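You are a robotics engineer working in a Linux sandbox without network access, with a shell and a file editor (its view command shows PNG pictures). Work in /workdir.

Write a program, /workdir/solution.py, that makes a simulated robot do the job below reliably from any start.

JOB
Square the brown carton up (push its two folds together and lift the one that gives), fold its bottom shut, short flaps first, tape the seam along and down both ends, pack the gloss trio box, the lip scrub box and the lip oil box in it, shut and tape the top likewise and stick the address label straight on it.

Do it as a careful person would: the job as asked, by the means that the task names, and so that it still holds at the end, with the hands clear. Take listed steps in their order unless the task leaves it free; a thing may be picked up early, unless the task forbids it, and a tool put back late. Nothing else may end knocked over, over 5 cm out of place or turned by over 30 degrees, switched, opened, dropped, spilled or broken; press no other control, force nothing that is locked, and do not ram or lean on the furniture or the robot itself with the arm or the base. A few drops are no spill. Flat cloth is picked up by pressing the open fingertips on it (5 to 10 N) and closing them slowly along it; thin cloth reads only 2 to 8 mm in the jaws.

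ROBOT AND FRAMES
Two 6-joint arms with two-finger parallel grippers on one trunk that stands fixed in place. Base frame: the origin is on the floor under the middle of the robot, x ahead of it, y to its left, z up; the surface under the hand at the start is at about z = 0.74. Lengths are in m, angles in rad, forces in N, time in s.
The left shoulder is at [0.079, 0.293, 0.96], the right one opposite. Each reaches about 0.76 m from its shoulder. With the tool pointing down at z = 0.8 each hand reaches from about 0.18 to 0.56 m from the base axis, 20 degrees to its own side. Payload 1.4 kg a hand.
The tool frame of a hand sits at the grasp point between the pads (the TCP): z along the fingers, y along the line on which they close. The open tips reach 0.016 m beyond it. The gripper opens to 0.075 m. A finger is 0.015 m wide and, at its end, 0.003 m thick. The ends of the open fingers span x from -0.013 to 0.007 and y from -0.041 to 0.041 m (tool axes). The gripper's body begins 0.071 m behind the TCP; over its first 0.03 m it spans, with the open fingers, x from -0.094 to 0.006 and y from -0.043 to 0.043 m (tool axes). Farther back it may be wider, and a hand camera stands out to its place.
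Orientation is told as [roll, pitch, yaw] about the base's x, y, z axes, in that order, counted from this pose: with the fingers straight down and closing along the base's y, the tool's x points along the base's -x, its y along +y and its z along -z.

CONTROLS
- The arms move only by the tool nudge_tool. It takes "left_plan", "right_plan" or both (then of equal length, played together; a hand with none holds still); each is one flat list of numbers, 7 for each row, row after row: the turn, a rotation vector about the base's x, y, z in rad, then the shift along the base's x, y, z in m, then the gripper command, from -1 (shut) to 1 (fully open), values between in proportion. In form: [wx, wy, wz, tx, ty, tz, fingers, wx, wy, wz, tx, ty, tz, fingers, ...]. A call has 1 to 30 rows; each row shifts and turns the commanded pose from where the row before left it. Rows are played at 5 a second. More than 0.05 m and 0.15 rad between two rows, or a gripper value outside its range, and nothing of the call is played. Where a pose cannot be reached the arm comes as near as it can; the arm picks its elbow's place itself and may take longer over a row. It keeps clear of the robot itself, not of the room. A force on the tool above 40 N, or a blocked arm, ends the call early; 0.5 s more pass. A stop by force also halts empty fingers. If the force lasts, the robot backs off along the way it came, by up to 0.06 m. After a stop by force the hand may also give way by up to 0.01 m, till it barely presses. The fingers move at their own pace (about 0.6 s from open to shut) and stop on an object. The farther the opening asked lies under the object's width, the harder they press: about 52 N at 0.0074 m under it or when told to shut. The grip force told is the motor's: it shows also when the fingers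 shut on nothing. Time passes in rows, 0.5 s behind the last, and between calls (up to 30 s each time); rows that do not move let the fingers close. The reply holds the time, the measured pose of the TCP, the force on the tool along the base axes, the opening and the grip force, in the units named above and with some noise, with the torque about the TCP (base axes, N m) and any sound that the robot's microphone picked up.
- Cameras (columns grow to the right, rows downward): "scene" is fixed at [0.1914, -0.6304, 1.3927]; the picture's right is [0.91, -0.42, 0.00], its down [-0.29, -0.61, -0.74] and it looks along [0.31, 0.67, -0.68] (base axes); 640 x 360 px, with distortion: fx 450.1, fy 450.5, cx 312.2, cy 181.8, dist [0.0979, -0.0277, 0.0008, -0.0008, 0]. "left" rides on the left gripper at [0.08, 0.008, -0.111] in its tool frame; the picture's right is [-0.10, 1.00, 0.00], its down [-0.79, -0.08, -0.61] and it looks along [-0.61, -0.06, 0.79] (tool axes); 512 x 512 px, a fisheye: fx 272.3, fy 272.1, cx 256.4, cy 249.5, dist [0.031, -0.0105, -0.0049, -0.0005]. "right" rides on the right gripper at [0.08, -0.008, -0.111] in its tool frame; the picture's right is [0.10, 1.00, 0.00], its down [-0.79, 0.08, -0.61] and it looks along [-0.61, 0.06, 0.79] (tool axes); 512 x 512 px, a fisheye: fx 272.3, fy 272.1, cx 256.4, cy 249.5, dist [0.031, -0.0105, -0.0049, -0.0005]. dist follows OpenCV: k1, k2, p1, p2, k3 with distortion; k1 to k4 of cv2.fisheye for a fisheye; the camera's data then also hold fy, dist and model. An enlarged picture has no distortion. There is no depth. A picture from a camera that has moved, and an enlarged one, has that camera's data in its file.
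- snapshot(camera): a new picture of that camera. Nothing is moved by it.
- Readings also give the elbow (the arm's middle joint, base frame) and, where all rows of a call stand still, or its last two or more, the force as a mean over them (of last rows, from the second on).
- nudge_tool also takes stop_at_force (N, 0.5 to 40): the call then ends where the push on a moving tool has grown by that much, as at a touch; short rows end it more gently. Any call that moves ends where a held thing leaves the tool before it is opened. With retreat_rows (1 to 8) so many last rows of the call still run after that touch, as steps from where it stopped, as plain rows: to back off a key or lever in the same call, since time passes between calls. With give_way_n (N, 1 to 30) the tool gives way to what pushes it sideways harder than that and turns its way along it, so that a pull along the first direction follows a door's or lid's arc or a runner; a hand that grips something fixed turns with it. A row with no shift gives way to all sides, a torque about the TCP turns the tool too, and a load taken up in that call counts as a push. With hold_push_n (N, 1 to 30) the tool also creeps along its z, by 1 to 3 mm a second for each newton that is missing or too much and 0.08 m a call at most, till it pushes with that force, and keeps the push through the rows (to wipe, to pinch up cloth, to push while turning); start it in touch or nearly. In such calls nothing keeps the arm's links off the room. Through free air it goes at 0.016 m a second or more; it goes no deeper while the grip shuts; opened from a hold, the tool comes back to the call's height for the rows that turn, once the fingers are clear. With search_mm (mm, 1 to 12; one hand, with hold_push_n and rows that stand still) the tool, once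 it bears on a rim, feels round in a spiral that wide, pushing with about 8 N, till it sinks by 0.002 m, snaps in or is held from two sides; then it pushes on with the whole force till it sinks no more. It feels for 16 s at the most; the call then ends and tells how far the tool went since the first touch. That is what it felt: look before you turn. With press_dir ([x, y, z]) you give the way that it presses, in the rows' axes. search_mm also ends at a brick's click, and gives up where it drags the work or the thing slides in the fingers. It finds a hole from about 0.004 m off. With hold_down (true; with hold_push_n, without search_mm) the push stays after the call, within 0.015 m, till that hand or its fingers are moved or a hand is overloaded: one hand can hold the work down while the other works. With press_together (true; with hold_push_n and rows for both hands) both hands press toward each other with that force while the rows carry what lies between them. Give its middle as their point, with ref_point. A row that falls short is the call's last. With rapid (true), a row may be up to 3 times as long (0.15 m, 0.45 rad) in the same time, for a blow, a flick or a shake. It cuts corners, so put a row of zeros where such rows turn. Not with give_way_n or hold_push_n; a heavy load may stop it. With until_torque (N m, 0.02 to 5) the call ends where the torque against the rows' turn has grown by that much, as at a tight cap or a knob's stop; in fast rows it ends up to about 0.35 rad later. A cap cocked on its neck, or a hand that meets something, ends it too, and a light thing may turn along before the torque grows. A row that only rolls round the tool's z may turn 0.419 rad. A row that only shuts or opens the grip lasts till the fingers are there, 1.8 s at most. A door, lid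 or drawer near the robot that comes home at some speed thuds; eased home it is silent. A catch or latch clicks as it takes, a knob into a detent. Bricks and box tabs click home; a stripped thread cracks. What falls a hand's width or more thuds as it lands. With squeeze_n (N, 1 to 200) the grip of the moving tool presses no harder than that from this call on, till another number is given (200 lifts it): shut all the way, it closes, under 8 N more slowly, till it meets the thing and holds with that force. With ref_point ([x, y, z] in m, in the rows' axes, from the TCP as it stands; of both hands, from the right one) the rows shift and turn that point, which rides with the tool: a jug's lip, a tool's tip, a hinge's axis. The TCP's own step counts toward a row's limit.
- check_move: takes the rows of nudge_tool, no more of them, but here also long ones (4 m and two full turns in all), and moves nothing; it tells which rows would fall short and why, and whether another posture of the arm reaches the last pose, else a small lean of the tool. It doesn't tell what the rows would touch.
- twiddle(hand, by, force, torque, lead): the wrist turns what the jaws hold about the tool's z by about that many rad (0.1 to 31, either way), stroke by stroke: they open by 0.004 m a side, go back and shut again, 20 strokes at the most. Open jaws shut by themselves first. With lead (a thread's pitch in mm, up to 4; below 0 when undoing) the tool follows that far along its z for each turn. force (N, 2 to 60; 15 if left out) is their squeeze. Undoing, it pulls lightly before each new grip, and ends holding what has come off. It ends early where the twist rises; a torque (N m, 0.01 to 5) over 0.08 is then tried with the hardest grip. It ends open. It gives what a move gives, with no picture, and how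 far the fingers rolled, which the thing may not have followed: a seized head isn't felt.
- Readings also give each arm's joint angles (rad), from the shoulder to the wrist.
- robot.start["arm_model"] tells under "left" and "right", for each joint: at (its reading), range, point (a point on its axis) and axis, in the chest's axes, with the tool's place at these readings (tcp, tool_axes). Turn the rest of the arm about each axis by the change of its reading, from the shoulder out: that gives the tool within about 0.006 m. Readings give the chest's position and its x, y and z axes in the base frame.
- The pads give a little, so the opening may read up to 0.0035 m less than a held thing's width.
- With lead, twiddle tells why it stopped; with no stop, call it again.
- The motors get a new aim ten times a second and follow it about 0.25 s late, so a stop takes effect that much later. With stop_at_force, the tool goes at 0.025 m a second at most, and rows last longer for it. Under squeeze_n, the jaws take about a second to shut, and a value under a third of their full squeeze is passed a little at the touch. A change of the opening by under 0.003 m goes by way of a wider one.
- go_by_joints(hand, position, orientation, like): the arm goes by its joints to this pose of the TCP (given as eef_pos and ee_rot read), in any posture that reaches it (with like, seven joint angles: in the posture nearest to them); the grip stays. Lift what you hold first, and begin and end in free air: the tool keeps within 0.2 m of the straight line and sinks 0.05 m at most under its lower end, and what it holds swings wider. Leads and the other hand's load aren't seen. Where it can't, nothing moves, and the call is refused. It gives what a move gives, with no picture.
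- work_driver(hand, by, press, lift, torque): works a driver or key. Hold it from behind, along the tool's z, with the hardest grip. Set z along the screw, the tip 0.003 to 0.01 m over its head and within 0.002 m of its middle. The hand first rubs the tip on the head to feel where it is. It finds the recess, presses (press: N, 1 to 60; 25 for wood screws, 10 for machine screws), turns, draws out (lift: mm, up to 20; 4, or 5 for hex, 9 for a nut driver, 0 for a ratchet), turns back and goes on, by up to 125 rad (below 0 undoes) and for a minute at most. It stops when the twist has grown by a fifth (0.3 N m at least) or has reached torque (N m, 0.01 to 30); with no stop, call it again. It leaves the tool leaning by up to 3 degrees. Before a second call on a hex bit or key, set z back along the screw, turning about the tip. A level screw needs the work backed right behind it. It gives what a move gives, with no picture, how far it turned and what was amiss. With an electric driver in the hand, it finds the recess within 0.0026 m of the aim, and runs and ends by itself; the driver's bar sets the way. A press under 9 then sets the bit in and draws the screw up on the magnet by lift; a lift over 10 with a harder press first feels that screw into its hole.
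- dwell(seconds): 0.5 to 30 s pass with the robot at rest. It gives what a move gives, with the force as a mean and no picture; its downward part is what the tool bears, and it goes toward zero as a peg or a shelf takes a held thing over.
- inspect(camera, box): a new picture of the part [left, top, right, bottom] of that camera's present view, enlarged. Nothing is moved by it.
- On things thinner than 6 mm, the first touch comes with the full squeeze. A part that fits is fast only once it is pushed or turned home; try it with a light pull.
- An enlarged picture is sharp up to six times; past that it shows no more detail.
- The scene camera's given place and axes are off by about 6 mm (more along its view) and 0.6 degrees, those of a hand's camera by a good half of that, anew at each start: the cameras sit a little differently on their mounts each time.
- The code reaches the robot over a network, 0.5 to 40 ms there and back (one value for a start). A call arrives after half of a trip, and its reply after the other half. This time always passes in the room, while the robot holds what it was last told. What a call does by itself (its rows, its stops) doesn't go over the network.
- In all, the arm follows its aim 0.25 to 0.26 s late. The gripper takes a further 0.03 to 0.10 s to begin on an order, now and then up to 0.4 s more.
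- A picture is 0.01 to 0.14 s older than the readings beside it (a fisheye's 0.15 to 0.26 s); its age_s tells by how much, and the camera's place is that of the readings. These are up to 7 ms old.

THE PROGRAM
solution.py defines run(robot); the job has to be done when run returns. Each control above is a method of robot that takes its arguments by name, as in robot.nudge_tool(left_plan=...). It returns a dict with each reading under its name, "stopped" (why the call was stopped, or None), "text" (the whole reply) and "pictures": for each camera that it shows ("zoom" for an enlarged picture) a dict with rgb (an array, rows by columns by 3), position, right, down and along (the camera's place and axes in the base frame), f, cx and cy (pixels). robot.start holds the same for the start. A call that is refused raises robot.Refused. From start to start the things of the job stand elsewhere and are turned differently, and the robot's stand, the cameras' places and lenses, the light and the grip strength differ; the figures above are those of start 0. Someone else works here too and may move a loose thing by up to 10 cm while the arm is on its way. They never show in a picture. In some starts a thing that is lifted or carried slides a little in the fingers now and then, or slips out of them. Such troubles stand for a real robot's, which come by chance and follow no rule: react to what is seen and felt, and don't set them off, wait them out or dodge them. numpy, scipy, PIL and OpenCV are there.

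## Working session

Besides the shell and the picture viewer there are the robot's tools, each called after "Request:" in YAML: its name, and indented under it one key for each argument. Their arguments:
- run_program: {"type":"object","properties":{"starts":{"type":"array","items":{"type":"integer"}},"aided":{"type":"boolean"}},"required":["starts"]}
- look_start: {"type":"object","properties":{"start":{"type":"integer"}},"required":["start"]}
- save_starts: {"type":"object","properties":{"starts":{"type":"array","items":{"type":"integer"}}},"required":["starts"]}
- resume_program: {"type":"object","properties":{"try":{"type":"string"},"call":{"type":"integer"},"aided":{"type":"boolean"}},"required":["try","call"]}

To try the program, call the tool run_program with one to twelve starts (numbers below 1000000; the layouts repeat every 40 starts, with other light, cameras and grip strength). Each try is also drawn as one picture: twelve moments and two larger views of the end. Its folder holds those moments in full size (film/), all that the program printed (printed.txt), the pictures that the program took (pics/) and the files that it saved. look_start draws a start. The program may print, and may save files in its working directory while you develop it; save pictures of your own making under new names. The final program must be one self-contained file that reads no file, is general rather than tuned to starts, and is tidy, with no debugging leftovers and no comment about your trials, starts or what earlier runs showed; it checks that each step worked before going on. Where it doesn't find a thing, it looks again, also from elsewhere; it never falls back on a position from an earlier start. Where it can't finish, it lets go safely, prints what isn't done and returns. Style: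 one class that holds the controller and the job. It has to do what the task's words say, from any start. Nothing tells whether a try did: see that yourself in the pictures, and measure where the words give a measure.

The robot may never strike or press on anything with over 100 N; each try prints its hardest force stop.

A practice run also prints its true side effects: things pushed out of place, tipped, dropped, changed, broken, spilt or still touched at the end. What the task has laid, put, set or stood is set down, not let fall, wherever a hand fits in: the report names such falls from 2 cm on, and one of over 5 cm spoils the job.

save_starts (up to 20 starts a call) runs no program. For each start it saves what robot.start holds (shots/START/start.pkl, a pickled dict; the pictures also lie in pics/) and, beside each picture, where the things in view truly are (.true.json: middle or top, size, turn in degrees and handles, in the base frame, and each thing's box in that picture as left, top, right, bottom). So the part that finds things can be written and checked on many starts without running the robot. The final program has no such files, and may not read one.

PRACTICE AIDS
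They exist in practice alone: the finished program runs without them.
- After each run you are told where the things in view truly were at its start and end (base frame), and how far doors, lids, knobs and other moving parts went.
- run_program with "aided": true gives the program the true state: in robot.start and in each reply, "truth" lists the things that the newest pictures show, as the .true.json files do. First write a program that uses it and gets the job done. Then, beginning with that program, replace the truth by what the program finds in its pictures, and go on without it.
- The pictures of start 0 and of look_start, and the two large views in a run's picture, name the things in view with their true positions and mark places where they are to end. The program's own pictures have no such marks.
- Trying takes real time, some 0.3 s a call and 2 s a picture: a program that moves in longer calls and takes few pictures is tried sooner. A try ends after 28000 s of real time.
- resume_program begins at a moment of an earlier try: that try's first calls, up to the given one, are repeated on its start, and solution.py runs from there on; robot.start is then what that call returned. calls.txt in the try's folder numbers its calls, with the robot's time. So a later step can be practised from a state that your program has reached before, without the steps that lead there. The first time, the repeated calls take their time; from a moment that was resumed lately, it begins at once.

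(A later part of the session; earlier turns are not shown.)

```bash
cd /workdir && wc -l src/*.py && cat b.sh lg.sh mv.sh
```

```text
   225 src/a_base.py
   241 src/ba_vision.py
   224 src/bb_things.py
   298 src/c_move.py
   347 src/d_see.py
   825 src/e_job.py
   170 src/z_dev.py
  2330 total
#!/bin/sh
# ./b.sh final | ./b.sh LAST [RUN STEP]
cd /workdir
cat src/a_base.py src/ba_vision.py src/bb_things.py src/c_move.py src/d_see.py src/e_job.py > solution.py
[ "$1" = final ] && exit
cat src/z_dev.py >> solution.py
echo "LAST = ${1:-99}" >> solution.py
if [ -n "$2" ]; then echo "RESUME = ('$2', $3)" >> solution.py; grep "^STEP $3 " runs/$2/log.txt; else echo "RESUME = None" >> solution.py; fi
python3 -m py_compile solution.py
#!/bin/sh
# lg.sh RUN [from-pattern]: compact log
grep -v "^left_\|^right_\|^time\|^find\|^cal\|^lef$\|^chest\|^{'" runs/$1/log.txt | sed -n "/${2:-STEP 2}/,\$p" | grep -v "recognize.*0\.[3-9][0-9] 0\.[3-9][0-9] moved [0-9] " | sed 's/ the / /g; s/carton true //; s/flaps //; s/STEP \([0-9]*\) .* call/S\1/; s/ real.*//' | cut -c1-${3:-200}
#!/bin/sh
# mv.sh RUN STEP PATTERN [from,to] : compact moves of one step
awk -v s="$2" '/^STEP/{on=($2==s)} on' runs/$1/moves.txt | grep -E "$3" | sed -E 's/[a-z_]+:([0-9]+)<[a-z_<>]+:[0-9]+/\1/; s/ [lr]w=[0-9]*//g; s/ w0//g; s/ t[0-9]+ / /' | sed -n "${4:-1,40}p" | cut -c1-${5:-200}
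```

```bash
cd /workdir && sed -n 1,330p src/e_job.py
```

```text
    # ------------------------------------------------------------ handling things

    def free_spot(self, wish, needs, margin, ignore=(), avoid=None, reach=1):
        """The place nearest to the wish, within the left arm's reach, where the balls `needs` find room on the table."""
        spots = at_height(wish, TABLE + .03) + square_grid(25, .01).reshape(-1, 3)
        centres, radii = spots[:, None] + needs[:, :3], needs[:, 3]
        gaps = [(box_gap(box, centres) - radii).min(1) for name, box in self.room.items()
                if not name.startswith(('table', *ignore))]
        gaps += [ball_gap((centres, radii), avoid)] if avoid else []
        lack = np.maximum(-np.min(gaps, 0), 0) + np.maximum(length((spots - ARMS['left'].root)[:, :2]) - reach, 0)
        return spots[np.argmin(length((spots - wish) * (2, 1, 0)) + 10 * lack + 99 * ~self.on_table(spots, margin))]

    def ease_of(self, h, name, grasps, *goals):
        """How well the best of the grasps suits the thing where it lies and at the goals."""
        return self.rate(h, [lifts(grasp, self.room[name], *goals) for grasp in grasps], (name,)).max()

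    def pick(self, h, name, grasps, *goals):
        """Takes the thing by the grasp that suits it best, also at the goals, and lifts it."""
        for _ in range(4):
            box = self.room[name]
            grasp = self.choose(h, grasps, lambda grasp: lifts(grasp, box, *goals), (name,))
            self.go(h, on(box, grasp, .07))
            moved_by = self.recognize(name, [self.snap(h)])
            if moved_by is None:
                self.locate(name, h)
            elif moved_by < .025:
                break
        else:
            raise Trouble(f'the {name} is not where it was seen')
        box = self.room[name]
        self.move({h: on(box, grasp, .04)})
        self.settle(h)
        self.move({h: on(box, grasp)}, .05)
        self.jaws(h, -1)
        if abs(self.width(h) + .002 - 2 * (HANDLE if name == 'tape gun' else box).half[1]) > .007:
            raise Trouble(f'the {name} is not in the jaws')
        self.hold(h, name, self.room.pop(name), grasp)
        self.move({h: on(box, self.held[h].grasp, .06)}, .05)
        self.check_hold(h)

    def hold(self, h, name, origin, grasp):
        balls = balls_of(name)
        self.held[h] = Load(name, origin, grasp._replace(grip=-1),
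                            np.c_[(balls[:, :3] - grasp.p) @ grasp.R, balls[:, 3]], GUN_WEIGHT if name == 'tape gun' else .6)

    def check_hold(self, h):
        if self.held[h] and self.width(h) < .01:
            (name, origin, grasp, _, _), (p, R) = self.held[h], self.pose(h)[:2]
            self.held[h] = None
            self.room[name] = Box(at_height(p - R @ grasp.R.T @ grasp.p, origin.c[2]), yawed(yaw_of(R @ grasp.R[0])), origin.half)
            raise Trouble(f'the {name} has slipped out of the jaws')

    def set_down(self, h, goal):
        """Lowers what is held from just over its place till it bears, and opens the jaws a little."""
        name, _, grasp, _, weight = self.held[h]
        self.check_hold(h)
        self.trim(h)
        self.move({h: on(goal, grasp, .02)}, .06)
        self.check_hold(h)
        if self.lag(h)[2] < -.014:
            raise Trouble(f'the {name} meets something on its way down')
        self.trim(h)
        self.move({h: [on(goal, grasp, -.004), on(goal, grasp, -.006, -EZ * weight)]}, .03, rest=2)
        self.held[h], self.room[name] = None, goal
        self.target[h] = self.target[h]._replace(wrench=np.zeros(6))
        self.jaws(h, -1)
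        self.jaws(h, opening(self.width(h) + (.03 if name == 'tape gun' else .013)))

    def put(self, h, goal):
        self.go(h, on(goal, self.held[h].grasp, .06), .6)
        self.set_down(h, goal)
        self.move({h: shifted(self.wanted(h), EZ * .07)})

    def slide(self, name, goal, holds, force):
        """Presses fingertips on the thing and draws it to the goal."""
        box = self.room[name]
        self.meet({h: finger_on(h, box, holds[h], .035) for h in holds})
        self.move({h: [finger_on(h, box, holds[h]), finger_on(h, box, holds[h], 0, -EZ * force)] for h in holds}, .04)
        for share in np.linspace(0, 1, int(apart(box, goal) / .05) + 2)[1:]:
            self.move({h: finger_on(h, between(box, goal, share), holds[h], 0, -EZ * force) for h in holds}, .06)
            for h in holds:
                self.trim(h, [EZ])
        self.move({h: [finger_on(h, goal, holds[h]), finger_on(h, goal, holds[h], .04)] for h in holds})
        self.room[name] = goal

    def rake(self, h, name):
        """Draws a thing that lies too far off toward the arm: a box by its top, the gun by its hub or its roll."""
        box = self.room[name]
        ways = heading(yaw_of(HANDY[h] - box.c) + vec(0, 15, -15, 30, -30, 45, -45, 60, -60)[:, None])
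        swept = corners(box) + ways[:, None, None] * np.linspace(.03, .1, 5)[:, None, None]
        gaps = [box_gap(solid, swept).min((1, 2)) for other, solid in self.room.items() if other not in (name, 'table')]
        way = ways[np.argmax(np.minimum(np.min(gaps, 0), .02) - np.arange(len(ways)) * .0008)]
        goal, back = box._replace(c=box.c + way * .09), -way @ box.R
        if name == 'tape gun':
            points, force = [ROLL + EZ * .025 + back * x for x in (.027, 0, -.036)], 9
        else:
            points, force = [back * .55 / np.abs(back / box.half).max() + EZ * box.half[2]], 3.5
        hold = self.choose(h, holds_at(points), lambda hold: [
            finger_on(h, box, hold, .035), finger_on(h, box, hold), finger_on(h, goal, hold)], (name,))
        self.slide(name, goal, {h: hold}, force)

    def shift_box(self, name, reach, avoid=None):
        """Carries a box to a free spot within that reach; one that cannot be grasped is only drawn nearer."""
        if self.ease_of('left', name, grasps_on(name, LEANING)) < .25:
            return self.rake('left', name)
        spot = self.free_spot(HANDY['left'], np.array([[0, 0, 0, .07], [0, 0, .11, .105]]), .05, (name,), avoid, reach)
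        self.pick('left', name, grasps_on(name, LEANING))
        grasp, azimuth = self.held['left'].grasp, yaw_of(spot - ARMS['left'].root)
        goals = [Box(at_height(spot, TABLE + THINGS[name].half[2]), yawed(azimuth + yaw + flip), THINGS[name].half)
                 for yaw in (0, 20, -20, 45, -45, 70, -70) for flip in symmetries(name)]
        self.put('left', self.choose('left', goals, lambda goal: [on(goal, grasp, .06), on(goal, grasp, .02)]))

    def park(self, name):
        """Sees to it that a box lies out of the carton's way."""
        for _ in range(5):
            if (box_gap(self.locate(name, 'left'), self.zone[0]) - self.zone[1]).min() > -.01:
                return
            self.shift_box(name, .56, self.zone)

    def fetch(self, name):
        """Takes a box from straight above, first bringing it to where that can be done."""
        for tries in range(6):
            self.locate(name, 'left')
            if self.ease_of('left', name, grasps_on(name, UPRIGHT)) > .4 - .07 * tries:
                return self.pick('left', name, grasps_on(name, UPRIGHT))
            self.shift_box(name, .43)
        raise Trouble(f'the {name} does not come within reach')

    # ------------------------------------------------------------ getting ready

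    def survey(self):
        """Finds the table and the things on it, and gauges the arms."""
        self.room = dict(FIXTURES, unseen=block((.6, 0, TABLE), (.45, 1, .1)))
        views = self.overview(GLANCES)
        self.gauge_wood(views)
        self.chart_room(views)
        self.find('flat carton', views)
        gauges = [view for h in HANDS for view in self.gauge(h, self.room['flat carton'].c, 8)]
        self.calibrate(gauges, True)
        views += gauges
        self.calibrate(views, False)
        self.chart_room(views)
        for name in (*BOXES, 'label feeder', 'tape gun'):
            self.find(name, views)
        del self.room['unseen']
        self.gun_home = self.locate('tape gun', 'right')
        self.rest('right')
        self.locate('label feeder', 'left')

    def make_room(self):
        """Chooses the places for the work and takes the boxes out of them."""
        loose, flat, feeder = (*BOXES, 'flat carton'), self.room['flat carton'], self.room['label feeder']
        way_to_label = feeder.c - feeder.R[:, 1] * vec(.1, .15, .2)[:, None], np.zeros(3)
        for work, (wish, yaw, balls, margin, reach) in WORK.items():
            balls = np.c_[balls[:, :3] @ yawed(yaw).T, balls[:, 3]]
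            wish = self.spots[wish].c if wish in WORK else vec(*wish, 0)
            spot = self.free_spot(wish, balls, margin, loose, way_to_label if work == 'long flaps' else None, reach)
            self.spots[work] = Box(at_height(spot, flat.c[2]), yawed(yaw), flat.half)
        zone = [(self.spots[work], WORK[work].balls) for work in WORK]
        zone += [(between(flat, self.spots['squaring'], share), FLAT_BALLS) for share in (.2, .4, .6, .8)]
        zone += [(self.spots['long flaps'], np.array([[0, .15, 0, .09]]))]
        self.zone = np.vstack([box.c + balls[:, :3] @ box.R.T for box, balls in zone]), np.hstack([balls[:, 3] for _, balls in zone])
        for name in sorted(BOXES, key=lambda name: length(self.room[name].c - ARMS['left'].root)):
            self.park(name)

    def lay_flat(self):
        """Slides the flat carton to its place, with a fold toward each hand."""
        for tries in range(5):
            flat, goal = self.locate('flat carton', *HANDS), self.spots['squaring']
            if apart(flat, goal) < .025 + .005 * tries:
                return
            options = {h: holds_at([vec(k * x, y, .002) for x in (.16, .11, .06, -.06) for y in (0, -.09, .09)])
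                       for h, k in zip(HANDS, (-1, 1))}
            places = [between(flat, goal, share) for share in (0, .5, 1)]
            holds = self.choose_pair(options, lambda h, hold: [finger_on(h, flat, hold, .035)]
                                     + [finger_on(h, box, hold) for box in places], ('flat carton',))
            self.slide('flat carton', goal, holds, 5)
        raise Trouble('the flat carton does not come to its place')

    # ------------------------------------------------------------ the carton

    def square(self):
        for _ in range(2):
            if self.carton is None or self.carton.skew > 8:
                self.open_tube()
        if abs(self.carton.skew) > 14:
            raise Trouble('the carton does not stay square')

    def open_tube(self):
        """Pushes the folds together, lifts the right one and holds the tube over-folded till it has set."""
        if self.carton and self.carton.skew > 80:
            c, R, _, _ = self.carton
            self.carton, self.room = None, {name: box for name, box in self.room.items() if not name.startswith('carton')}
            self.room['flat carton'] = Box(at_height(c, TABLE + .007), yawed(yaw_of(R[:, 0])), THINGS['flat carton'].half)
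        if self.carton is None:
            self.lay_flat()
            self.set_carton(lying(self.room['flat carton'], 88))
        u, w, start = self.carton.R[:, 0], -self.carton.R[:, 2], 90 - self.carton.skew
        base = at_height(self.carton.c - u * .08 * sin(self.carton.skew), TABLE) - w * .01
        level, roll = {h: 0 for h in HANDS}, max(-20 - yaw_of(base + u * .3 - ARMS['right'].root), 0)

        def left(lean, out=0, lift=0, force=None):
            p = base - u * (.113 + out) + EZ * (lift + level['left'])
            return tip(p, turn(-w * lean * DEG) @ frame_zx(-EZ, -w), -1, force)

        def right(angle, lean, out=0, lift=0, force=None):
            p = base + u * (.114 + out) + mix(u, EZ, angle) * .16 + EZ * (lift + level['right'] - .003)
            return tip(p, turn(w * lean * DEG) @ frame_zx(-EZ, u) @ yawed(roll), -1, force)

        def squeeze(push, angle, left_lean, right_lean):
            """Pushes the folds together; tells how much farther apart they stay than those of a tube at that angle."""
            way = unit(u * .22 + mix(u, EZ, angle) * .16)
            self.move({'left': left(left_lean, 0, 0, push * way - EZ * 3), 'right': right(angle, right_lean, 0, 0, -push * way)},
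                      .08, .4)
            return (self.lag('left') - self.lag('right')) @ way

        left_lean, right_lean = np.interp(start, (22, 93), (25, 42)), np.interp(start, (0, 75), (20, 0))
        flat = start < 8
        start = 0 if flat else start
        self.meet({'left': left(left_lean, .015, .04), 'right': right(start, right_lean, .018, .04)})
        self.move({'left': left(left_lean, .011, 0, -EZ * 2.5), 'right': right(start, right_lean, .015, 0, -EZ * 2.5 * flat)}, .04, rest=2)
        for h in HANDS if flat else ():
            level[h] = -self.lag(h)[2] + (.0005 if h == 'right' else 0)
        self.move({'right': right(start, right_lean, .015, .002)})
        base = base - u * .011
        self.move({'right': right(start, right_lean, -.002, .001, -u * 2)}, .04)
        if flat:
            gap = squeeze(15, 0, 25, 20)
            squeeze(15, 22, 22, 25)
            for push, left_lean, right_lean in ((15, 25, 17), (19, 15, 23), (24, 30, 19)):
                if (give := gap - .0005 * (push - 15) - squeeze(push, 40, left_lean, right_lean)) > -.007:
                    break
            else:
                squeeze(10, 0, 25, 20)
                squeeze(0, 0, 25, 20)
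                raise Trouble('neither fold gives')
            if give > .04:
                raise Trouble('a hand has slipped off its fold')
        for push, angle, left_lean, right_lean in ((9, 45, 30, 10), (6, 75, 35, 0), (5, 93, 42, 0)):
            if angle >= min(start, 93):
                squeeze(push, angle, left_lean, right_lean)
        force = 9 * mix(u, EZ, 70)
        self.move({'left': left(42, 0, 0, force - EZ * 3), 'right': right(97, 0, 0, 0, -force)}, .08)
        self.move({'left': [left(38, .03, .06), left(25, .12, .19)]})
        self.move({'right': [right(angle, 0, 0, 0, -7 * mix(u, EZ, steep)) for angle, steep in ((118, 75), (139, 80))]}, .06)
        self.wait(10)
        self.move({'right': [right(118, 0, 0, 0, -2 * mix(u, EZ, 75)), right(100, 0, .005), right(80, 0, .015),
                             right(80, 0, .03, .045)]}, .08)
        states = [lying(Box(base + w * .01 + u * .08, np.c_[u, w, EZ], None), skew) for skew in (0, 35, 62, 87)]
        self.set_carton(states[0])
        self.see_carton(states[1:], skew=10)

    def lead_carton(self, goal):
        """Pinches one of the upper long flaps and leads the carton to the goal.

        One that lies is first tipped up on the lower finger, till the flap is in line with the jaws. It then sags in them,
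        so it is brought down at a slant, to roll on to its end over the rim that lands first.
        """
        start, lies, paths = self.carton, self.carton.R[2, 2] < .5, []
        hover = goal._replace(c=goal.c - goal.R[:, 1] * .065 * lies)
        for tilt in (22, 34) if lies else (0,):
            tilts = [tipped(start, tilt * share) for share in (0, .5, 1)]
            stages = [(settled(between(tilts[-1], hover, share)), .005 + lies * min(.01 + .1 * share, .038))
                      for share in np.linspace(0, 1, 6)]
            for grasp in flap_pinches(start):
                first, *up = [on(state, grasp, .016 * sin(tilt))._replace(R=tilts[-1].R @ grasp.R) for state in tilts]
                paths.append([shifted(first, start.R[:, 2] * .032), first, *up,
                              *[on(state, grasp, lift, EZ * lies) for state, lift in stages], on(goal, grasp), on(goal, grasp, .05)])
        scores = np.array([np.minimum(self.rate(h, [ways[:2] for ways in paths], ('arm',), .006), self.rate(h, paths, ('carton', 'arm')))
                           - np.linspace(0, .3, len(paths)) + .2 * (h == 'left' and not lies) for h in HANDS])
        if scores.max() < -.35:
            raise Trouble('the hands find no way to lead the carton')
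        hand, best = np.unravel_index(scores.argmax(), scores.shape)
        h, ways = HANDS[hand], [way._replace(grip=None) for way in paths[best]]
        self.rest(OTHER[h])
        self.arrive(h, paths[best][0])
        if length(self.lag(h)) > .014:
            raise Trouble('the hand does not get to the flap')
        self.move({h: ways[1:4]}, .06)
        self.jaws(h, -1)
        self.move({h: ways[4:-2]}, .08, .4)
        self.trim(h, [EZ])
        self.move({h: ways[-2]}, .04)
        self.jaws(h, 0)
        self.move({h: ways[-1]})
        self.set_carton(goal)
        self.see_carton([start] if lies else [start, between(start, goal, .5)], skew=2 if start.flaps.max() > 60 else 6)

    def place_carton(self, work):
        """Sees to it that the carton stands at the place for that work."""
        for _ in range(5):
            goal = settled(self.carton._replace(c=self.spots[work].c, R=self.spots[work].R))
            if apart(*[Box(carton.c, carton.R, vec(.11, .08, 0)) for carton in (self.carton, goal)]) < .025:
                return
            self.lead_carton(goal)
        raise Trouble('the carton does not come to its place')

    def stand_up(self):
        if self.carton.R[2, 2] < .5 and self.carton.skew > 14:
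            self.square()
        self.place_carton('short flaps')

    def roll_path(self, axis, most, after, h, grasp):
        """One hand's waypoints for a quarter turn of the carton about the axis, which runs from left to right.

        The hand turns along by `most`. The fingertips bear beside the carton's middle, toward the side that is to come up,
        so that its weight helps it round.
        """
        before, (lean, flip, pitch) = self.carton, grasp
        swing = wrap(yaw_of(after.R @ (axis @ before.R)) - yaw_of(axis))

        def way(angle, out=0, lift=0, push=0):
            across = heading(yaw_of(axis) + swing * angle / 90)
            inward, front = across if h == 'left' else -across, np.cross(EZ, across)
            height = (before.c[2] - TABLE) * cos(angle) + (after.c[2] - TABLE) * sin(angle)
            middle = at_height(before.c + (after.c - before.c) * angle / 90, TABLE + height + lift)
            ahead = mix(front, -EZ, pitch + min(angle, most))
            R = frame_zx(mix(inward, ahead, lean), -ahead * flip)
            p = middle - mix(front, -EZ, angle) * .022 - mix(EZ, front, angle) * BOARD - inward * (.08 + BOARD + out)
            return poke(p, R, inward, push * inward)._replace(grip=.1)

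        return ([way(0, .04, .02), way(0, .015), way(0), way(0, push=7)]
                + [way(angle, 0, .025, 7) for angle in range(0, 91, 15)] + [way(90, 0, .002, 7), way(90), way(90, .035)])

    def roll(self):
        """Takes the carton by its long walls between both hands and tips it forward by a quarter turn."""
        axis, options, plans = -self.carton.R[:, 1] * np.sign(self.carton.R[1, 1]), {}, []
        for h in HANDS:
            grasps = list(product((40, 47, 33, 54), (1, -1), (25, 15, 35, 5, 45, 55, 65)))
```

```bash
cd /workdir && sed -n 330,600p src/e_job.py
```

```text
            grasps = list(product((40, 47, 33, 54), (1, -1), (25, 15, 35, 5, 45, 55, 65)))
            scores = self.rate(h, [self.roll_path(axis, 0, self.carton, h, grasp)[2:3] for grasp in grasps], ('arm',), .01)
            options[h] = [grasp for grasp, score in zip(grasps, scores) if score > min(.4, scores.max() - .2)]
        for most, yaw, spot in product((90, 77, 64), (-106, -112, -100), (self.spots['short flaps'], self.spots['long flaps'])):
            states = [settled(self.carton._replace(c=spot.c, R=yawed(yaw - yaw_of(axis)) @ turn(-axis * angle * DEG) @ self.carton.R))
                      for angle in (90, 0, 180)]
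            path = partial(self.roll_path, axis, most, states[0])
            score, grasps = self.rate_pair(options, path, ('carton',))
            plans.append((score - (90 - most) * .005, grasps, path, states))
            if score > .25:
                break
        score, grasps, path, states = max(plans, key=lambda plan: plan[0])
        if score < -.4:
            raise Trouble('the hands find no way to turn the carton')
        paths = {h: path(h, grasps[h]) for h in HANDS}
        self.meet({h: paths[h][0] for h in HANDS})
        self.move({h: paths[h][1] for h in HANDS})
        self.settle(*HANDS)
        for first, last, speed in ((2, 4, .04), (4, 12, .15), (12, 14, .06)):
            self.move({h: paths[h][first:last] for h in HANDS}, speed, .7)
        self.set_carton(faced_up(states[0]))
        self.see_carton([faced_up(state) for state in states[1:]])

    def turn_over(self):
        """Gives the carton quarter turns till it stands on its taped end."""
        for _ in range(5):
            if self.carton.R[2, 2] > .5 and self.carton.flaps[1].min() > 60:
                return self.spread_long_flaps()
            self.roll()
        raise Trouble('the carton does not turn over')

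    def flap_point(self, kind, h, angle, out, radius):
        """A point that far outside the inner face of the upper flap on that hand's side; a radius below 0 is on its wall."""
        inward, face = self.flap_axes(kind, h, angle)
        half, height = (.11, .0465) if kind == 'short' else (.08, .05)
        return self.carton.c + EZ * height - inward * half + mix(EZ, inward, angle) * radius - face * out

    def flap_way(self, kind, h, R, angle, out=0, force=None, radius=.064):
        """Shut fingers on the outside of that flap."""
        return poke(self.flap_point(kind, h, angle, BOARD + out, radius), R, self.flap_axes(kind, h, angle)[1], force)

    def flap_axes(self, kind, h, angle):
        """The way into the carton from that flap's wall, and the way in which the flap folds at that angle."""
        inward = (self.carton.R[:, 0] if kind == 'short' else -self.carton.R[:, 1]) * (1 if h == 'left' else -1)
        return inward, mix(inward, -EZ, angle)

    def set_flaps(self, kind, angle, hands=HANDS):
        flaps = self.carton.flaps.copy()
        flaps[0, [FLAP_OF[kind][h] for h in hands]] = angle
        self.set_carton(self.carton._replace(flaps=flaps))

    def fold_pair(self, kind, usual):
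        """Folds two flaps down one after the other, while the other hand backs the opposite wall; tells whether they went."""
        upright = [h for h in ('right', 'left') if self.carton.flaps[0, FLAP_OF[kind][h]] < 38]
        if not upright:
            return True

        def push(h, R, *where):
            return self.flap_way(kind, h, R, *where)

        def back(h, R, out=0, force=None):
            return push(h, R, 0, out, force, -.02)

        def ready(h, R):
            return push(h, R, min(self.carton.flaps[0, FLAP_OF[kind][h]] + 6, 0), .025)

        def path(h, R):
            work, wait = [ready(h, R), push(h, R, 0), push(h, R, 90)], [back(h, R, .025)] + [back(h, R, .005)] * 2
            return work + wait if h == 'right' else wait + work

        options = {}
        for h in HANDS:
            inward = self.flap_axes(kind, h, 0)[0]
            along = np.cross(EZ, inward)
            away = along * np.sign(along @ (self.carton.c - ARMS[h].root))
            options[h] = [R for k in (0, .6, 1.2) for R in fan(inward * .9 + away * k - EZ, along, (13,), (0, 180, 30, -30, 150, 210))]
        Rs = self.choose_pair(options, path, ('carton upper ' + kind,))
        self.meet({h: ready(h, Rs[h]) if h == upright[0] else back(h, Rs[h], .025) for h in HANDS})
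        for h in upright:
            other, R, size, angle = OTHER[h], Rs[h], usual, -6
            self.move({h: ready(h, R), other: back(other, Rs[other], .025)})
            self.settle(*HANDS)
            bias = dict(self.bias)
            self.move({h: push(h, R, 0), other: back(other, Rs[other])}, .06)
            for rounds in range(1, 10):
                aim = min(angle + 20, 90)
                inward, face = self.flap_axes(kind, h, aim)
                force = size * (face - mix(EZ, inward, aim) * .15 * cos(aim))
                self.move({h: push(h, R, aim, 0, force), other: back(other, Rs[other], 0, -inward * (force @ inward))}, .05)
                lag = (self.lag(h) - inward * (self.lag(other) @ inward)) @ face
                size, angle = np.clip(size + 150 * lag, usual * .5, usual * 1.6), np.clip(aim - lag / .064 / DEG, 0, aim + 5)
                if aim == 90 and angle > 79 or angle < 8 * (rounds - 2):
                    break
                self.trim(h, [face])
                self.trim(other, [inward])
            self.wait(4 if angle > 70 else .5)
            self.bias = bias
            back_off = [push(h, R, 65, 0, size * .3 * self.flap_axes(kind, h, 65)[1]), push(h, R, 40, .005)] if angle > 40 else []
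            back_off += [push(h, R, 15 * (angle > 15), .02, None, .07), push(h, R, 0, .025)]
            self.move({h: back_off, other: [back(other, Rs[other])] * (len(back_off) - 1) + [back(other, Rs[other], .025)]}, .08)
            if angle < 70:
                return False
            self.set_flaps(kind, 50, [h])
        return True

    def spread_long_flaps(self):
        """Bends both long flaps a little outward, since one that leans inward locks the short flaps."""
        def pull(h, R, angle, out=0, size=0, radius=.064):
            face = self.flap_axes('long', h, angle)[1]
            return poke(self.flap_point('long', h, angle, -out, radius), R, -face, -size * face)

        def path(h, R):
            return [pull(h, R, 0, .025, 0, .11), pull(h, R, 0, .025), pull(h, R, -30)]

        u = self.carton.R[:, 0]
        options = {h: [R for lean in (0, 15, 30, 42) for R in fan(
            mix(-EZ, u * np.sign(u @ (self.carton.c - ARMS[h].root)), lean), u, (10,), (0, 180, 30, -30, 150, 210))] for h in HANDS}
        Rs = self.choose_pair(options, path, ('carton upper long',))
        self.meet({h: path(h, Rs[h])[0] for h in HANDS})
        self.move({h: [pull(h, Rs[h], 0, .025), pull(h, Rs[h], 0), pull(h, Rs[h], -15, 0, 4.5), pull(h, Rs[h], -30, 0, 7)]
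                   for h in HANDS}, .05)
        self.wait(3)
        self.move({h: [pull(h, Rs[h], -15, 0, 2)] + path(h, Rs[h])[1::-1] for h in HANDS}, .06)
        self.set_flaps('long', -8)
        self.see_carton()

    def sink_short_flaps(self):
        """Presses both short flaps far into the carton, so that they spring back no farther than level."""
        def push(h, option, angle, out=0, force=None):
            steeper = np.cross(self.flap_axes('short', h, 0)[0], -EZ) * np.interp(angle, (110, 160), (0, 13)) * DEG
            way = self.flap_way('short', h, turn(steeper) @ option[0], angle, out, force, .062)
            return shifted(way, self.carton.R[:, 1] * option[1])

        options, sizes = {}, {h: 6 for h in HANDS}
        for h in HANDS:
            inward = self.flap_axes('short', h, 0)[0]
            options[h] = list(product(fan(mix(-EZ, inward, 22) + self.carton.R[:, 1] * .1, -inward, (10,)), (0, -.035)))
        chosen = self.choose_pair(options, lambda h, option: [push(h, option, angle) for angle in (20, 90, 115, 140, 155)],
                                  ('carton upper short',), .01)
        self.meet({h: push(h, chosen[h], 30, .02) for h in HANDS})
        for angle in (45, 60, 75, 90, 105, 120, 135, 147, 158):
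            faces = {h: self.flap_axes('short', h, angle)[1] for h in HANDS}
            share = min((angle - 45) / 40, 1)
            self.move({h: push(h, chosen[h], angle, 0, share * sizes[h] * faces[h]) for h in HANDS}, .04)
            for h in HANDS:
                sizes[h] = np.clip(sizes[h] + 200 * share * self.lag(h) @ faces[h], 3, 12)
                self.trim(h, [faces[h]])
        self.wait(10)
        self.move({h: [push(h, chosen[h], angle, out, size * self.flap_axes('short', h, angle)[1]) for angle, out, size in
                       ((135, 0, 4), (112, 0, 2), (85, 0, 0), (50, .02, 0), (20, .03, 0))] for h in HANDS}, .07)
        self.set_flaps('short', 90)

    def fold_short_flaps(self):
        if self.carton.flaps[0, 2:].max() > 6 or abs(self.carton.skew) > 9:
            self.place_carton('long flaps')
            self.spread_long_flaps()
        self.place_carton('short flaps')
        if not self.fold_pair('short', 6):
            self.see_carton()
            self.place_carton('long flaps')
            self.spread_long_flaps()
            raise Trouble('a short flap does not go down')
        for _ in range(2):
            self.sink_short_flaps()
            self.see_carton(flaps=(10, 10, 3, 3))
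            if self.carton.flaps[0, :2].min() > 86:
                return
        if self.carton.flaps[0, :2].min() < 78:
            raise Trouble('the short flaps do not stay down')

    def fold_long_flaps(self):
        if self.carton.flaps[0, 2:].max() < 20:
            if self.carton.flaps[0, :2].min() < 78:
                self.fold_short_flaps()
            self.place_carton('long flaps')
        if not self.fold_pair('long', 9):
            raise Trouble('a long flap does not go down')
        self.see_carton(flaps=(3, 3, 10, 10))
        if self.carton.flaps[0, 2:].min() < 38:
            raise Trouble('the long flaps spring back too far')

    # ------------------------------------------------------------ taping

    def shift_gun(self, *goals):
        """Carries the gun to a goal, else to where it can be taken either way round; out of reach, it is drawn nearer."""
        gun, root, grasps = self.room['tape gun'], ARMS['right'].root, gun_grasps(1) + gun_grasps(-1)
        azimuth = yaw_of(gun.c - root) - 6
        R = yawed(azimuth + 78)
        wish = root + heading(azimuth) * min(length((gun.c - root)[:2]), .41) + R[:, 0] * .045
        spot = self.free_spot(wish, np.c_[GUN_BALLS[:, :3] @ R.T, GUN_BALLS[:, 3] + .03], .07, ('tape gun',))
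        for goal in (*goals, Box(at_height(spot, gun.c[2]), R, gun.half)):
            if self.ease_of('right', 'tape gun', grasps, goal) > 0:
                self.pick('right', 'tape gun', grasps, goal)
                return self.put('right', goal)
        self.rake('right', 'tape gun')

    def take_gun(self):
        """Takes the gun as it is held for taping, first moving it on the table if that grasp is out of reach."""
        for tries in range(6):
            self.locate('tape gun', 'right')
            if self.ease_of('right', 'tape gun', gun_grasps(-1)) > (.1 if tries else .3):
                return self.pick('right', 'tape gun', gun_grasps(-1))
            self.shift_gun()
        raise Trouble('the tape gun does not come within reach')

    def put_gun_back(self):
        for _ in range(7):
            if apart(self.locate('tape gun', 'right'), self.gun_home) < .03:
                return self.rest('right')
            self.shift_gun(self.gun_home)
        raise Trouble('the tape gun does not come back to its place')

    def gun_way(self, along, over, pitch, force=None):
        """The roller that far along the seam from its middle and over the carton's top, the gun's nose pitched down."""
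        ahead, grasp = -self.carton.R[:, 0], self.held['right'].grasp
        nose, up = -mix(ahead, EZ, pitch), mix(EZ, -ahead, pitch)
        return tip(self.carton.c + ahead * along + EZ * (TOP + over), np.c_[nose, up, np.cross(nose, up)] @ grasp.R, -1,
                   force, (ROLLER - grasp.p) @ grasp.R)

    def beside_gun(self, options, way_of, places):
        """The option for the left hand that leaves most room for the gun at these places."""
        return self.choose_pair({'left': options, 'right': [None]}, lambda h, option: [
            way_of(option) if h == 'left' else self.gun_way(*place) for place in places], ('carton',))['left']

    def hold_long_flaps(self):
        """Presses both long flaps shut with the open left hand, near the seam's far end."""
        u, f, _ = self.carton.R.T
        p = self.carton.c + EZ * TOP - u * .06
        R = self.beside_gun([frame_zy(mix(-EZ, u, lean), f * k) for lean in (40, 35, 45, 30) for k in (1, -1)],
                            lambda R: tip(p + EZ * .004, R, .3), [(-.07, .012, 76), (-.025, .012, 80)])
        self.arrive('left', tip(p + EZ * .075, R, 1))
        hold = tip(p + EZ * .004, R, .3, -EZ * 16)
        self.move({'left': [tip(p + EZ * .045, R, 1), tip(p + EZ * .025, R, .6, -EZ * 10), hold]}, .03)
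        if self.lag('left')[2] < -.014:
            raise Trouble('the long flaps do not go down')
        self.set_flaps('long', 90)
        return hold

    def hold_beside_seam(self):
        """Takes the left hand off the seam's far end and sets it beside the part that is taped."""
        u, f, _ = self.carton.R.T
        self.move({'left': [shifted(self.wanted('left'), shift) for shift in (-u * .01, EZ * .03 - u * .045)]}, .05)
        p = self.carton.c + EZ * TOP + f * .06 + u * .03
        R = self.beside_gun(fan(u * .5 - f * .5 - EZ, f), lambda R: poke(p, R, -EZ),
                            [(-.025, .012, 80), (.03, .012, 62), (.07, .012, 47), (.113, .012, 40), (.125, -.05, 50)])
        self.arrive('left', poke(p + EZ * .03, R, -EZ))
        hold = poke(p, R, -EZ, -EZ * 10)
        self.move({'left': [poke(p, R, -EZ), hold]}, .04)
        return hold

    def roll_on(self, hold, along, over, pitch, push=None, pull=0):
        """One step with the gun, pushing against the carton and pulling on the tape; tells where the roller has got to."""
        ahead = -self.carton.R[:, 0]
        force = np.zeros(3) + pull + (0 if push is None else push)
        way = self.gun_way(along, over, pitch, force)
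        self.move({'right': way, 'left': hold._replace(force=hold.force - ahead * max(force @ ahead, force @ ahead / 2))}, .04, .3)
        self.check_hold('right')
        lag = self.lag('right', way.at)
        if length(lag) > .045:
            raise Trouble('the tape gun is held up')
        self.trim('right', [] if push is None else [unit(push)], way.at)
        return along - lag @ ahead, over - lag[2]

    def lay_tape(self):
        """Rolls the tape up one end, along the seam and down the other end, and cuts it."""
        ahead, hold = -self.carton.R[:, 0], self.hold_long_flaps()
        for along in (-.165, -.15, -.138):
            self.roll_on(hold, along, -.043, 72)
        wall = self.roll_on(hold, -.1255, -.043, 72, ahead * 7)[0]
        for over, push in ((-.033, 7), (-.023, 7), (-.013, 7), (-.003, 4)):
            self.roll_on(hold, wall, over, 72, ahead * push, EZ * 1.2)
```

```bash
cd /workdir && sed -n 600,825p src/e_job.py
```

```text
            self.roll_on(hold, wall, over, 72, ahead * push, EZ * 1.2)
        for past in (.021, .025, .03):
            self.roll_on(hold, wall, .01, 72, ahead, EZ * 2)
            self.roll_on(hold, wall + .004, .02, 72, None, EZ + ahead * .5)
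            self.roll_on(hold, wall + past - .004, .018, 72, None, ahead)
            if self.roll_on(hold, wall + past, .012, 72, -EZ * 5, ahead * 1.5)[1] > 0:
                break
            self.roll_on(hold, wall, -.003, 72, ahead * 2, EZ * 1.2)
        else:
            raise Trouble('the roller does not get over the edge of the carton')
        for along, pitch in ((-.097, 74), (-.083, 75), (-.065, 77), (-.045, 79), (-.025, 80)):
            self.roll_on(hold, along + wall + .1255, .012, pitch, -EZ * 7, ahead * 1.5)
        hold = self.hold_beside_seam()
        for along, pitch in ((0, 72), (.028, 63), (.05, 54), (.07, 47), (.09, 42)):
            along, top = self.roll_on(hold, along + wall + .1255, .012, pitch, -EZ * 7, ahead * 1.5)
        for aim in np.arange(along + .006, wall + .265, .006):
            along, over = self.roll_on(hold, aim, top, 40, -EZ * np.interp(aim - wall, (.235, .26), (5, 7)), ahead * 1.5)
            if over < top - .009:
                break
        self.heard, least = '', along - .015
        for depth in (.024, .036, .048, .06):
            along, over = self.roll_on(hold, max(along, least), min(top - depth, over), 40, -ahead * 5, -EZ)
        for pitch in (48, 56, 64, 72):
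            if 'snap' not in self.heard:
                along, over = self.roll_on(hold, along, top - .06, pitch, -ahead * 3, -EZ)
        if 'snap' not in self.heard:
            raise Trouble('the tape is not cut')
        self.bias['right'] = np.zeros(6)
        self.move({'right': self.gun_way(along + .022, top - .058, 48)}, .06)
        self.move({'left': [self.wanted('left'), shifted(self.wanted('left'), EZ * .04)]})
        self.set_flaps('short', 90)
        self.rest('left')
        self.move({'right': [self.gun_way(along + .035, top - .045, 48), self.gun_way(along + .035, .05, 55)]}, .08)

    def tape(self):
        """Tapes the upper end, once more if the tape has gaps, and lays the gun down."""
        passes = 0
        while self.carton.flaps[0, 2:].min() < 72 or not self.is_taped():
            if passes == 3:
                if self.carton.flaps[0, 2:].min() < 72:
                    raise Trouble('the tape does not hold the flaps')
                print('Not done: the tape has gaps.')
                break
            passes += 1
            self.rest('left')
            self.take_gun()
            self.go('right', self.gun_way(-.18, -.03, 72), .6)
            self.see_gun_in_hand()
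            self.move({'right': self.gun_way(-.175, -.036, 72)}, .04)
            self.settle('right')
            self.lay_tape()
            self.put('right', self.held['right'].origin)
            self.see_carton([self.carton._replace(flaps=vec(STAGES[-2], self.carton.flaps[1]))], flaps=(.1, .1, 6, 6))
        self.set_flaps('long', 90)
        if not passes:
            self.put_gun_back()

    # ------------------------------------------------------------ packing and labelling

    def stow(self, name, grasp, off=None):
        """Lays the box that is held in the carton, or takes up one that lies `off` beside its place there and sets it right.

        The hand passes the flaps' rim with its broad palm first, then with its camera.
        """
        (c, R, _, _), across = self.carton, STOWAGE[name][0]
        lean_axis, rim = np.cross(unit(at_height(c - ARMS['left'].root, 0)), EZ), c[2] + .05 + FLAP

        def path(option):
            last = on(stowed(self.carton, name, option[1]), grasp, .02)
            return [Way(at_height(last.p + last.R[:, 0] * ahead - R[:, 1] * across * inward, max(rim + height, last.p[2])),
                        turn(lean_axis * option[0] * share * DEG) @ last.R, grasp.grip)
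                    for height, ahead, inward, share in ((.055, .01, .5, 1), (-.02, .02, .5, .5), (-.075, .02, .5, 0),
                                                         (-.088, -.008, .3, 0), (-.125, -.008, 0, 0))]

        option = self.choose('left', list(product((0, 10, 20, 30), symmetries(name))), path, ('carton', name))
        ways, goal = path(option), stowed(self.carton, name, option[1])
        self.arrive('left', ways[0], .6)
        self.check_hold('left')
        try:
            self.move({'left': ways[1:3]}, .08)
            if self.lag('left')[2] < -.014:
                raise Trouble('the hand meets the rim of the carton')
            self.trim('left')
            self.move({'left': ways[3:]}, .06)
            if off is not None:
                box = goal._replace(c=goal.c + off)
                for lift, speed in ((.022, .06), (-.002, .03)):
                    self.trim('left')
                    self.move({'left': on(box, grasp, lift)}, speed)
                self.jaws('left', -1)
                self.hold('left', name, box, grasp)
            self.set_down('left', goal)
        finally:
            ways = [way._replace(grip=None) for way in (*ways, on(goal, grasp, .02))]
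            self.move({'left': [way for way in ways[:0:-1] if way.p[2] > self.pose('left').p[2]] + ways[:1]})

    def pack(self, name):
        """Lays a box in the carton; the one on top has to lie in the middle, so that the short flaps can pass it."""
        if length(self.room[name].c - self.carton.c) > .15 or self.see_packed(name) is None:
            self.place_carton('packing')
            self.rest('right')
            self.fetch(name)
            self.stow(name, self.held['left'].grasp)
        for tries in range(3):
            self.see_carton()
            if (off := self.see_packed(name)) is None:
                raise Trouble(f'the {name} is not seen in the carton')
            if tries == 2 or abs(off @ self.carton.R[:, 0] + .001) < .005:
                break
            self.rest('right')
            self.stow(name, grasps_on(name, (0,))[0]._replace(grip=opening(2 * THINGS[name].half[1] + .015)), off)
        del self.room[name]

    def label(self):
        """Takes the label off its feeder by the free end, lays it on the carton's top and presses it down."""
        self.rest('right')
        feeder = self.locate('label feeder', 'left')

        def pinch(R, back, lift=0, grip=0):
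            return tip(feeder.c + feeder.R @ (LABEL.c - EY * (.043 + back)) + EZ * lift, feeder.R @ R, grip)

        def lay(R, angle, lift=0):
            edge = place.c + place.R[:, 0] * .057
            return tip(edge + mix(-place.R[:, 0], EZ, angle) * .1 + EZ * lift, place.R @ yawed(-90) @ R, -1)

        place = Box(self.carton.c + self.carton.R @ vec(0, .032, TOP), self.carton.R, THINGS['label'].half)
        R = self.choose('left', [frame_zy(mix(EY, -EZ, pitch), EZ * k) for pitch in (27, 22, 33) for k in (1, -1)],
                        lambda R: [pinch(R, .04), pinch(R, 0), pinch(R, 0, .09), lay(R, 42, .05), lay(R, 5)],
                        ('label feeder', 'carton upper'))
        self.go('left', pinch(R, .045))
        self.move({'left': pinch(R, .03)}, .04)
        self.settle('left')
        self.move({'left': [pinch(R, 0), pinch(R, -.002, .007, -.5)]}, .03)
        self.jaws('left', -1)
        self.move({'left': [pinch(R, -back, lift, -1) for back, lift in ((.003, .02), (.01, .05), (.02, .09), (0, .15))]}, .04)
        self.move({'left': lay(R, 42, .06)}, .08, .4)
        self.settle('left')
        for angle, lift in ((42, .015), (36, 0), (20, 0), (5, 0)):
            self.move({'left': lay(R, angle, lift)}, .03)
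            self.trim('left', [] if lift else [EZ])
        u, f, _ = place.R.T
        Q = self.choose('right', fan(f * .5 - u * .3 - EZ, f), lambda Q: [
            poke(place.c + u * along + EZ * lift, Q, -EZ) for along, lift in ((.01, .04), (.01, 0), (.04, 0))], ('carton upper',))

        def dab(along, across):
            p = place.c + u * along + f * across
            return [poke(p + EZ * .02, Q, -EZ), poke(p, Q, -EZ), poke(p, Q, -EZ, -EZ * 6)]

        self.arrive('right', shifted(dab(.01, 0)[0], EZ * .02))
        self.move({'right': dab(.01, 0)}, .04)
        self.jaws('left', -.7)
        self.move({'left': [shifted(self.wanted('left'), shift) for shift in (-u * .03, EZ * .04 - u * .06)]}, .03)
        self.rest('left')
        last = dab(.01, 0)
        for spot in ((.042, .02), (.042, -.02), (-.012, -.02), (-.012, .02), (-.043, .02), (-.043, -.02)):
            self.move({'right': last[1::-1] + dab(*spot)}, .06, rest=2)
            last = dab(*spot)
        self.move({'right': last[1::-1] + [shifted(last[0], EZ * .03)]})
        self.check_label(place)

    def check_label(self, place):
        self.room['label'] = place
        for h in ('right', 'left', 'right'):
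            off = self.recognize('label', [self.look(h, corners(place), (0, 40), ['label'])])
            if off is not None and abs(wrap(yaw_of(self.room['label'].R[:, 0] @ place.R), 180)) < 5:
                return
        if off is None:
            raise Trouble('the label is not seen on the carton')
        print('Not done: the label does not lie straight.')

    # ------------------------------------------------------------ the job

    def steps(self):
        def shut(end):
            return [(f"fold the {end}'s short flaps", self.fold_short_flaps), (f"fold the {end}'s long flaps", self.fold_long_flaps),
                    (f'tape the {end}', self.tape)]

        return [('find the things', self.survey), ('make room', self.make_room), ('square the carton up', self.square),
                ('stand the carton bottom up', self.stand_up), *shut('bottom'),
                ('turn the carton over', self.turn_over),
                *[(f'pack the {name}', lambda name=name: self.pack(name)) for name in BOXES], *shut('top'),
                ('put the tape gun back', self.put_gun_back), ('stick the label on', self.label)]

    def withdraw(self):
        """Backs the hands off, puts back what they hold and brings them to rest."""
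        for h in HANDS:
            with suppress(Trouble):
                self.check_hold(h)
            self.stay(h, -1 if self.held[h] else opening(self.width(h) + .012))
            p, R = self.pose(h)[:2]
            with suppress(Trouble):
                self.jaws(h, self.target[h].grip)
                if self.clearance(h, self.target[h].q, ignore=('arm',)) < .02:
                    self.move({h: Way(p + EZ * .04 - R[:, 2] * .03, R)}, .06)
        for h in sorted(HANDS, key=lambda h: bool(self.held[h])):
            with suppress(Trouble):
                if self.held[h]:
                    self.put(h, self.held[h].origin)
                self.rest(h)

    def attempt(self, name, step):
        for _ in range(4):
            try:
                step()
                return True
            except (Trouble, ValueError, self.robot.Refused) as trouble:
                print(f'Trying to {name}: {trouble}.')
            self.withdraw()
            if any(self.held.values()):
                break
            if self.carton:
                with suppress(Trouble):
                    self.see_carton([self.carton._replace(flaps=vec(stage, self.carton.flaps[1])) for stage in STAGES], 6, 12)
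        return False

    def work(self):
        steps = self.steps()
        while steps and self.attempt(*steps[0]):
            steps.pop(0)
        self.withdraw()
        if steps:
            print('Not done:', '; '.join(name for name, _ in steps))


def run(robot):
    Packer(robot).work()
```

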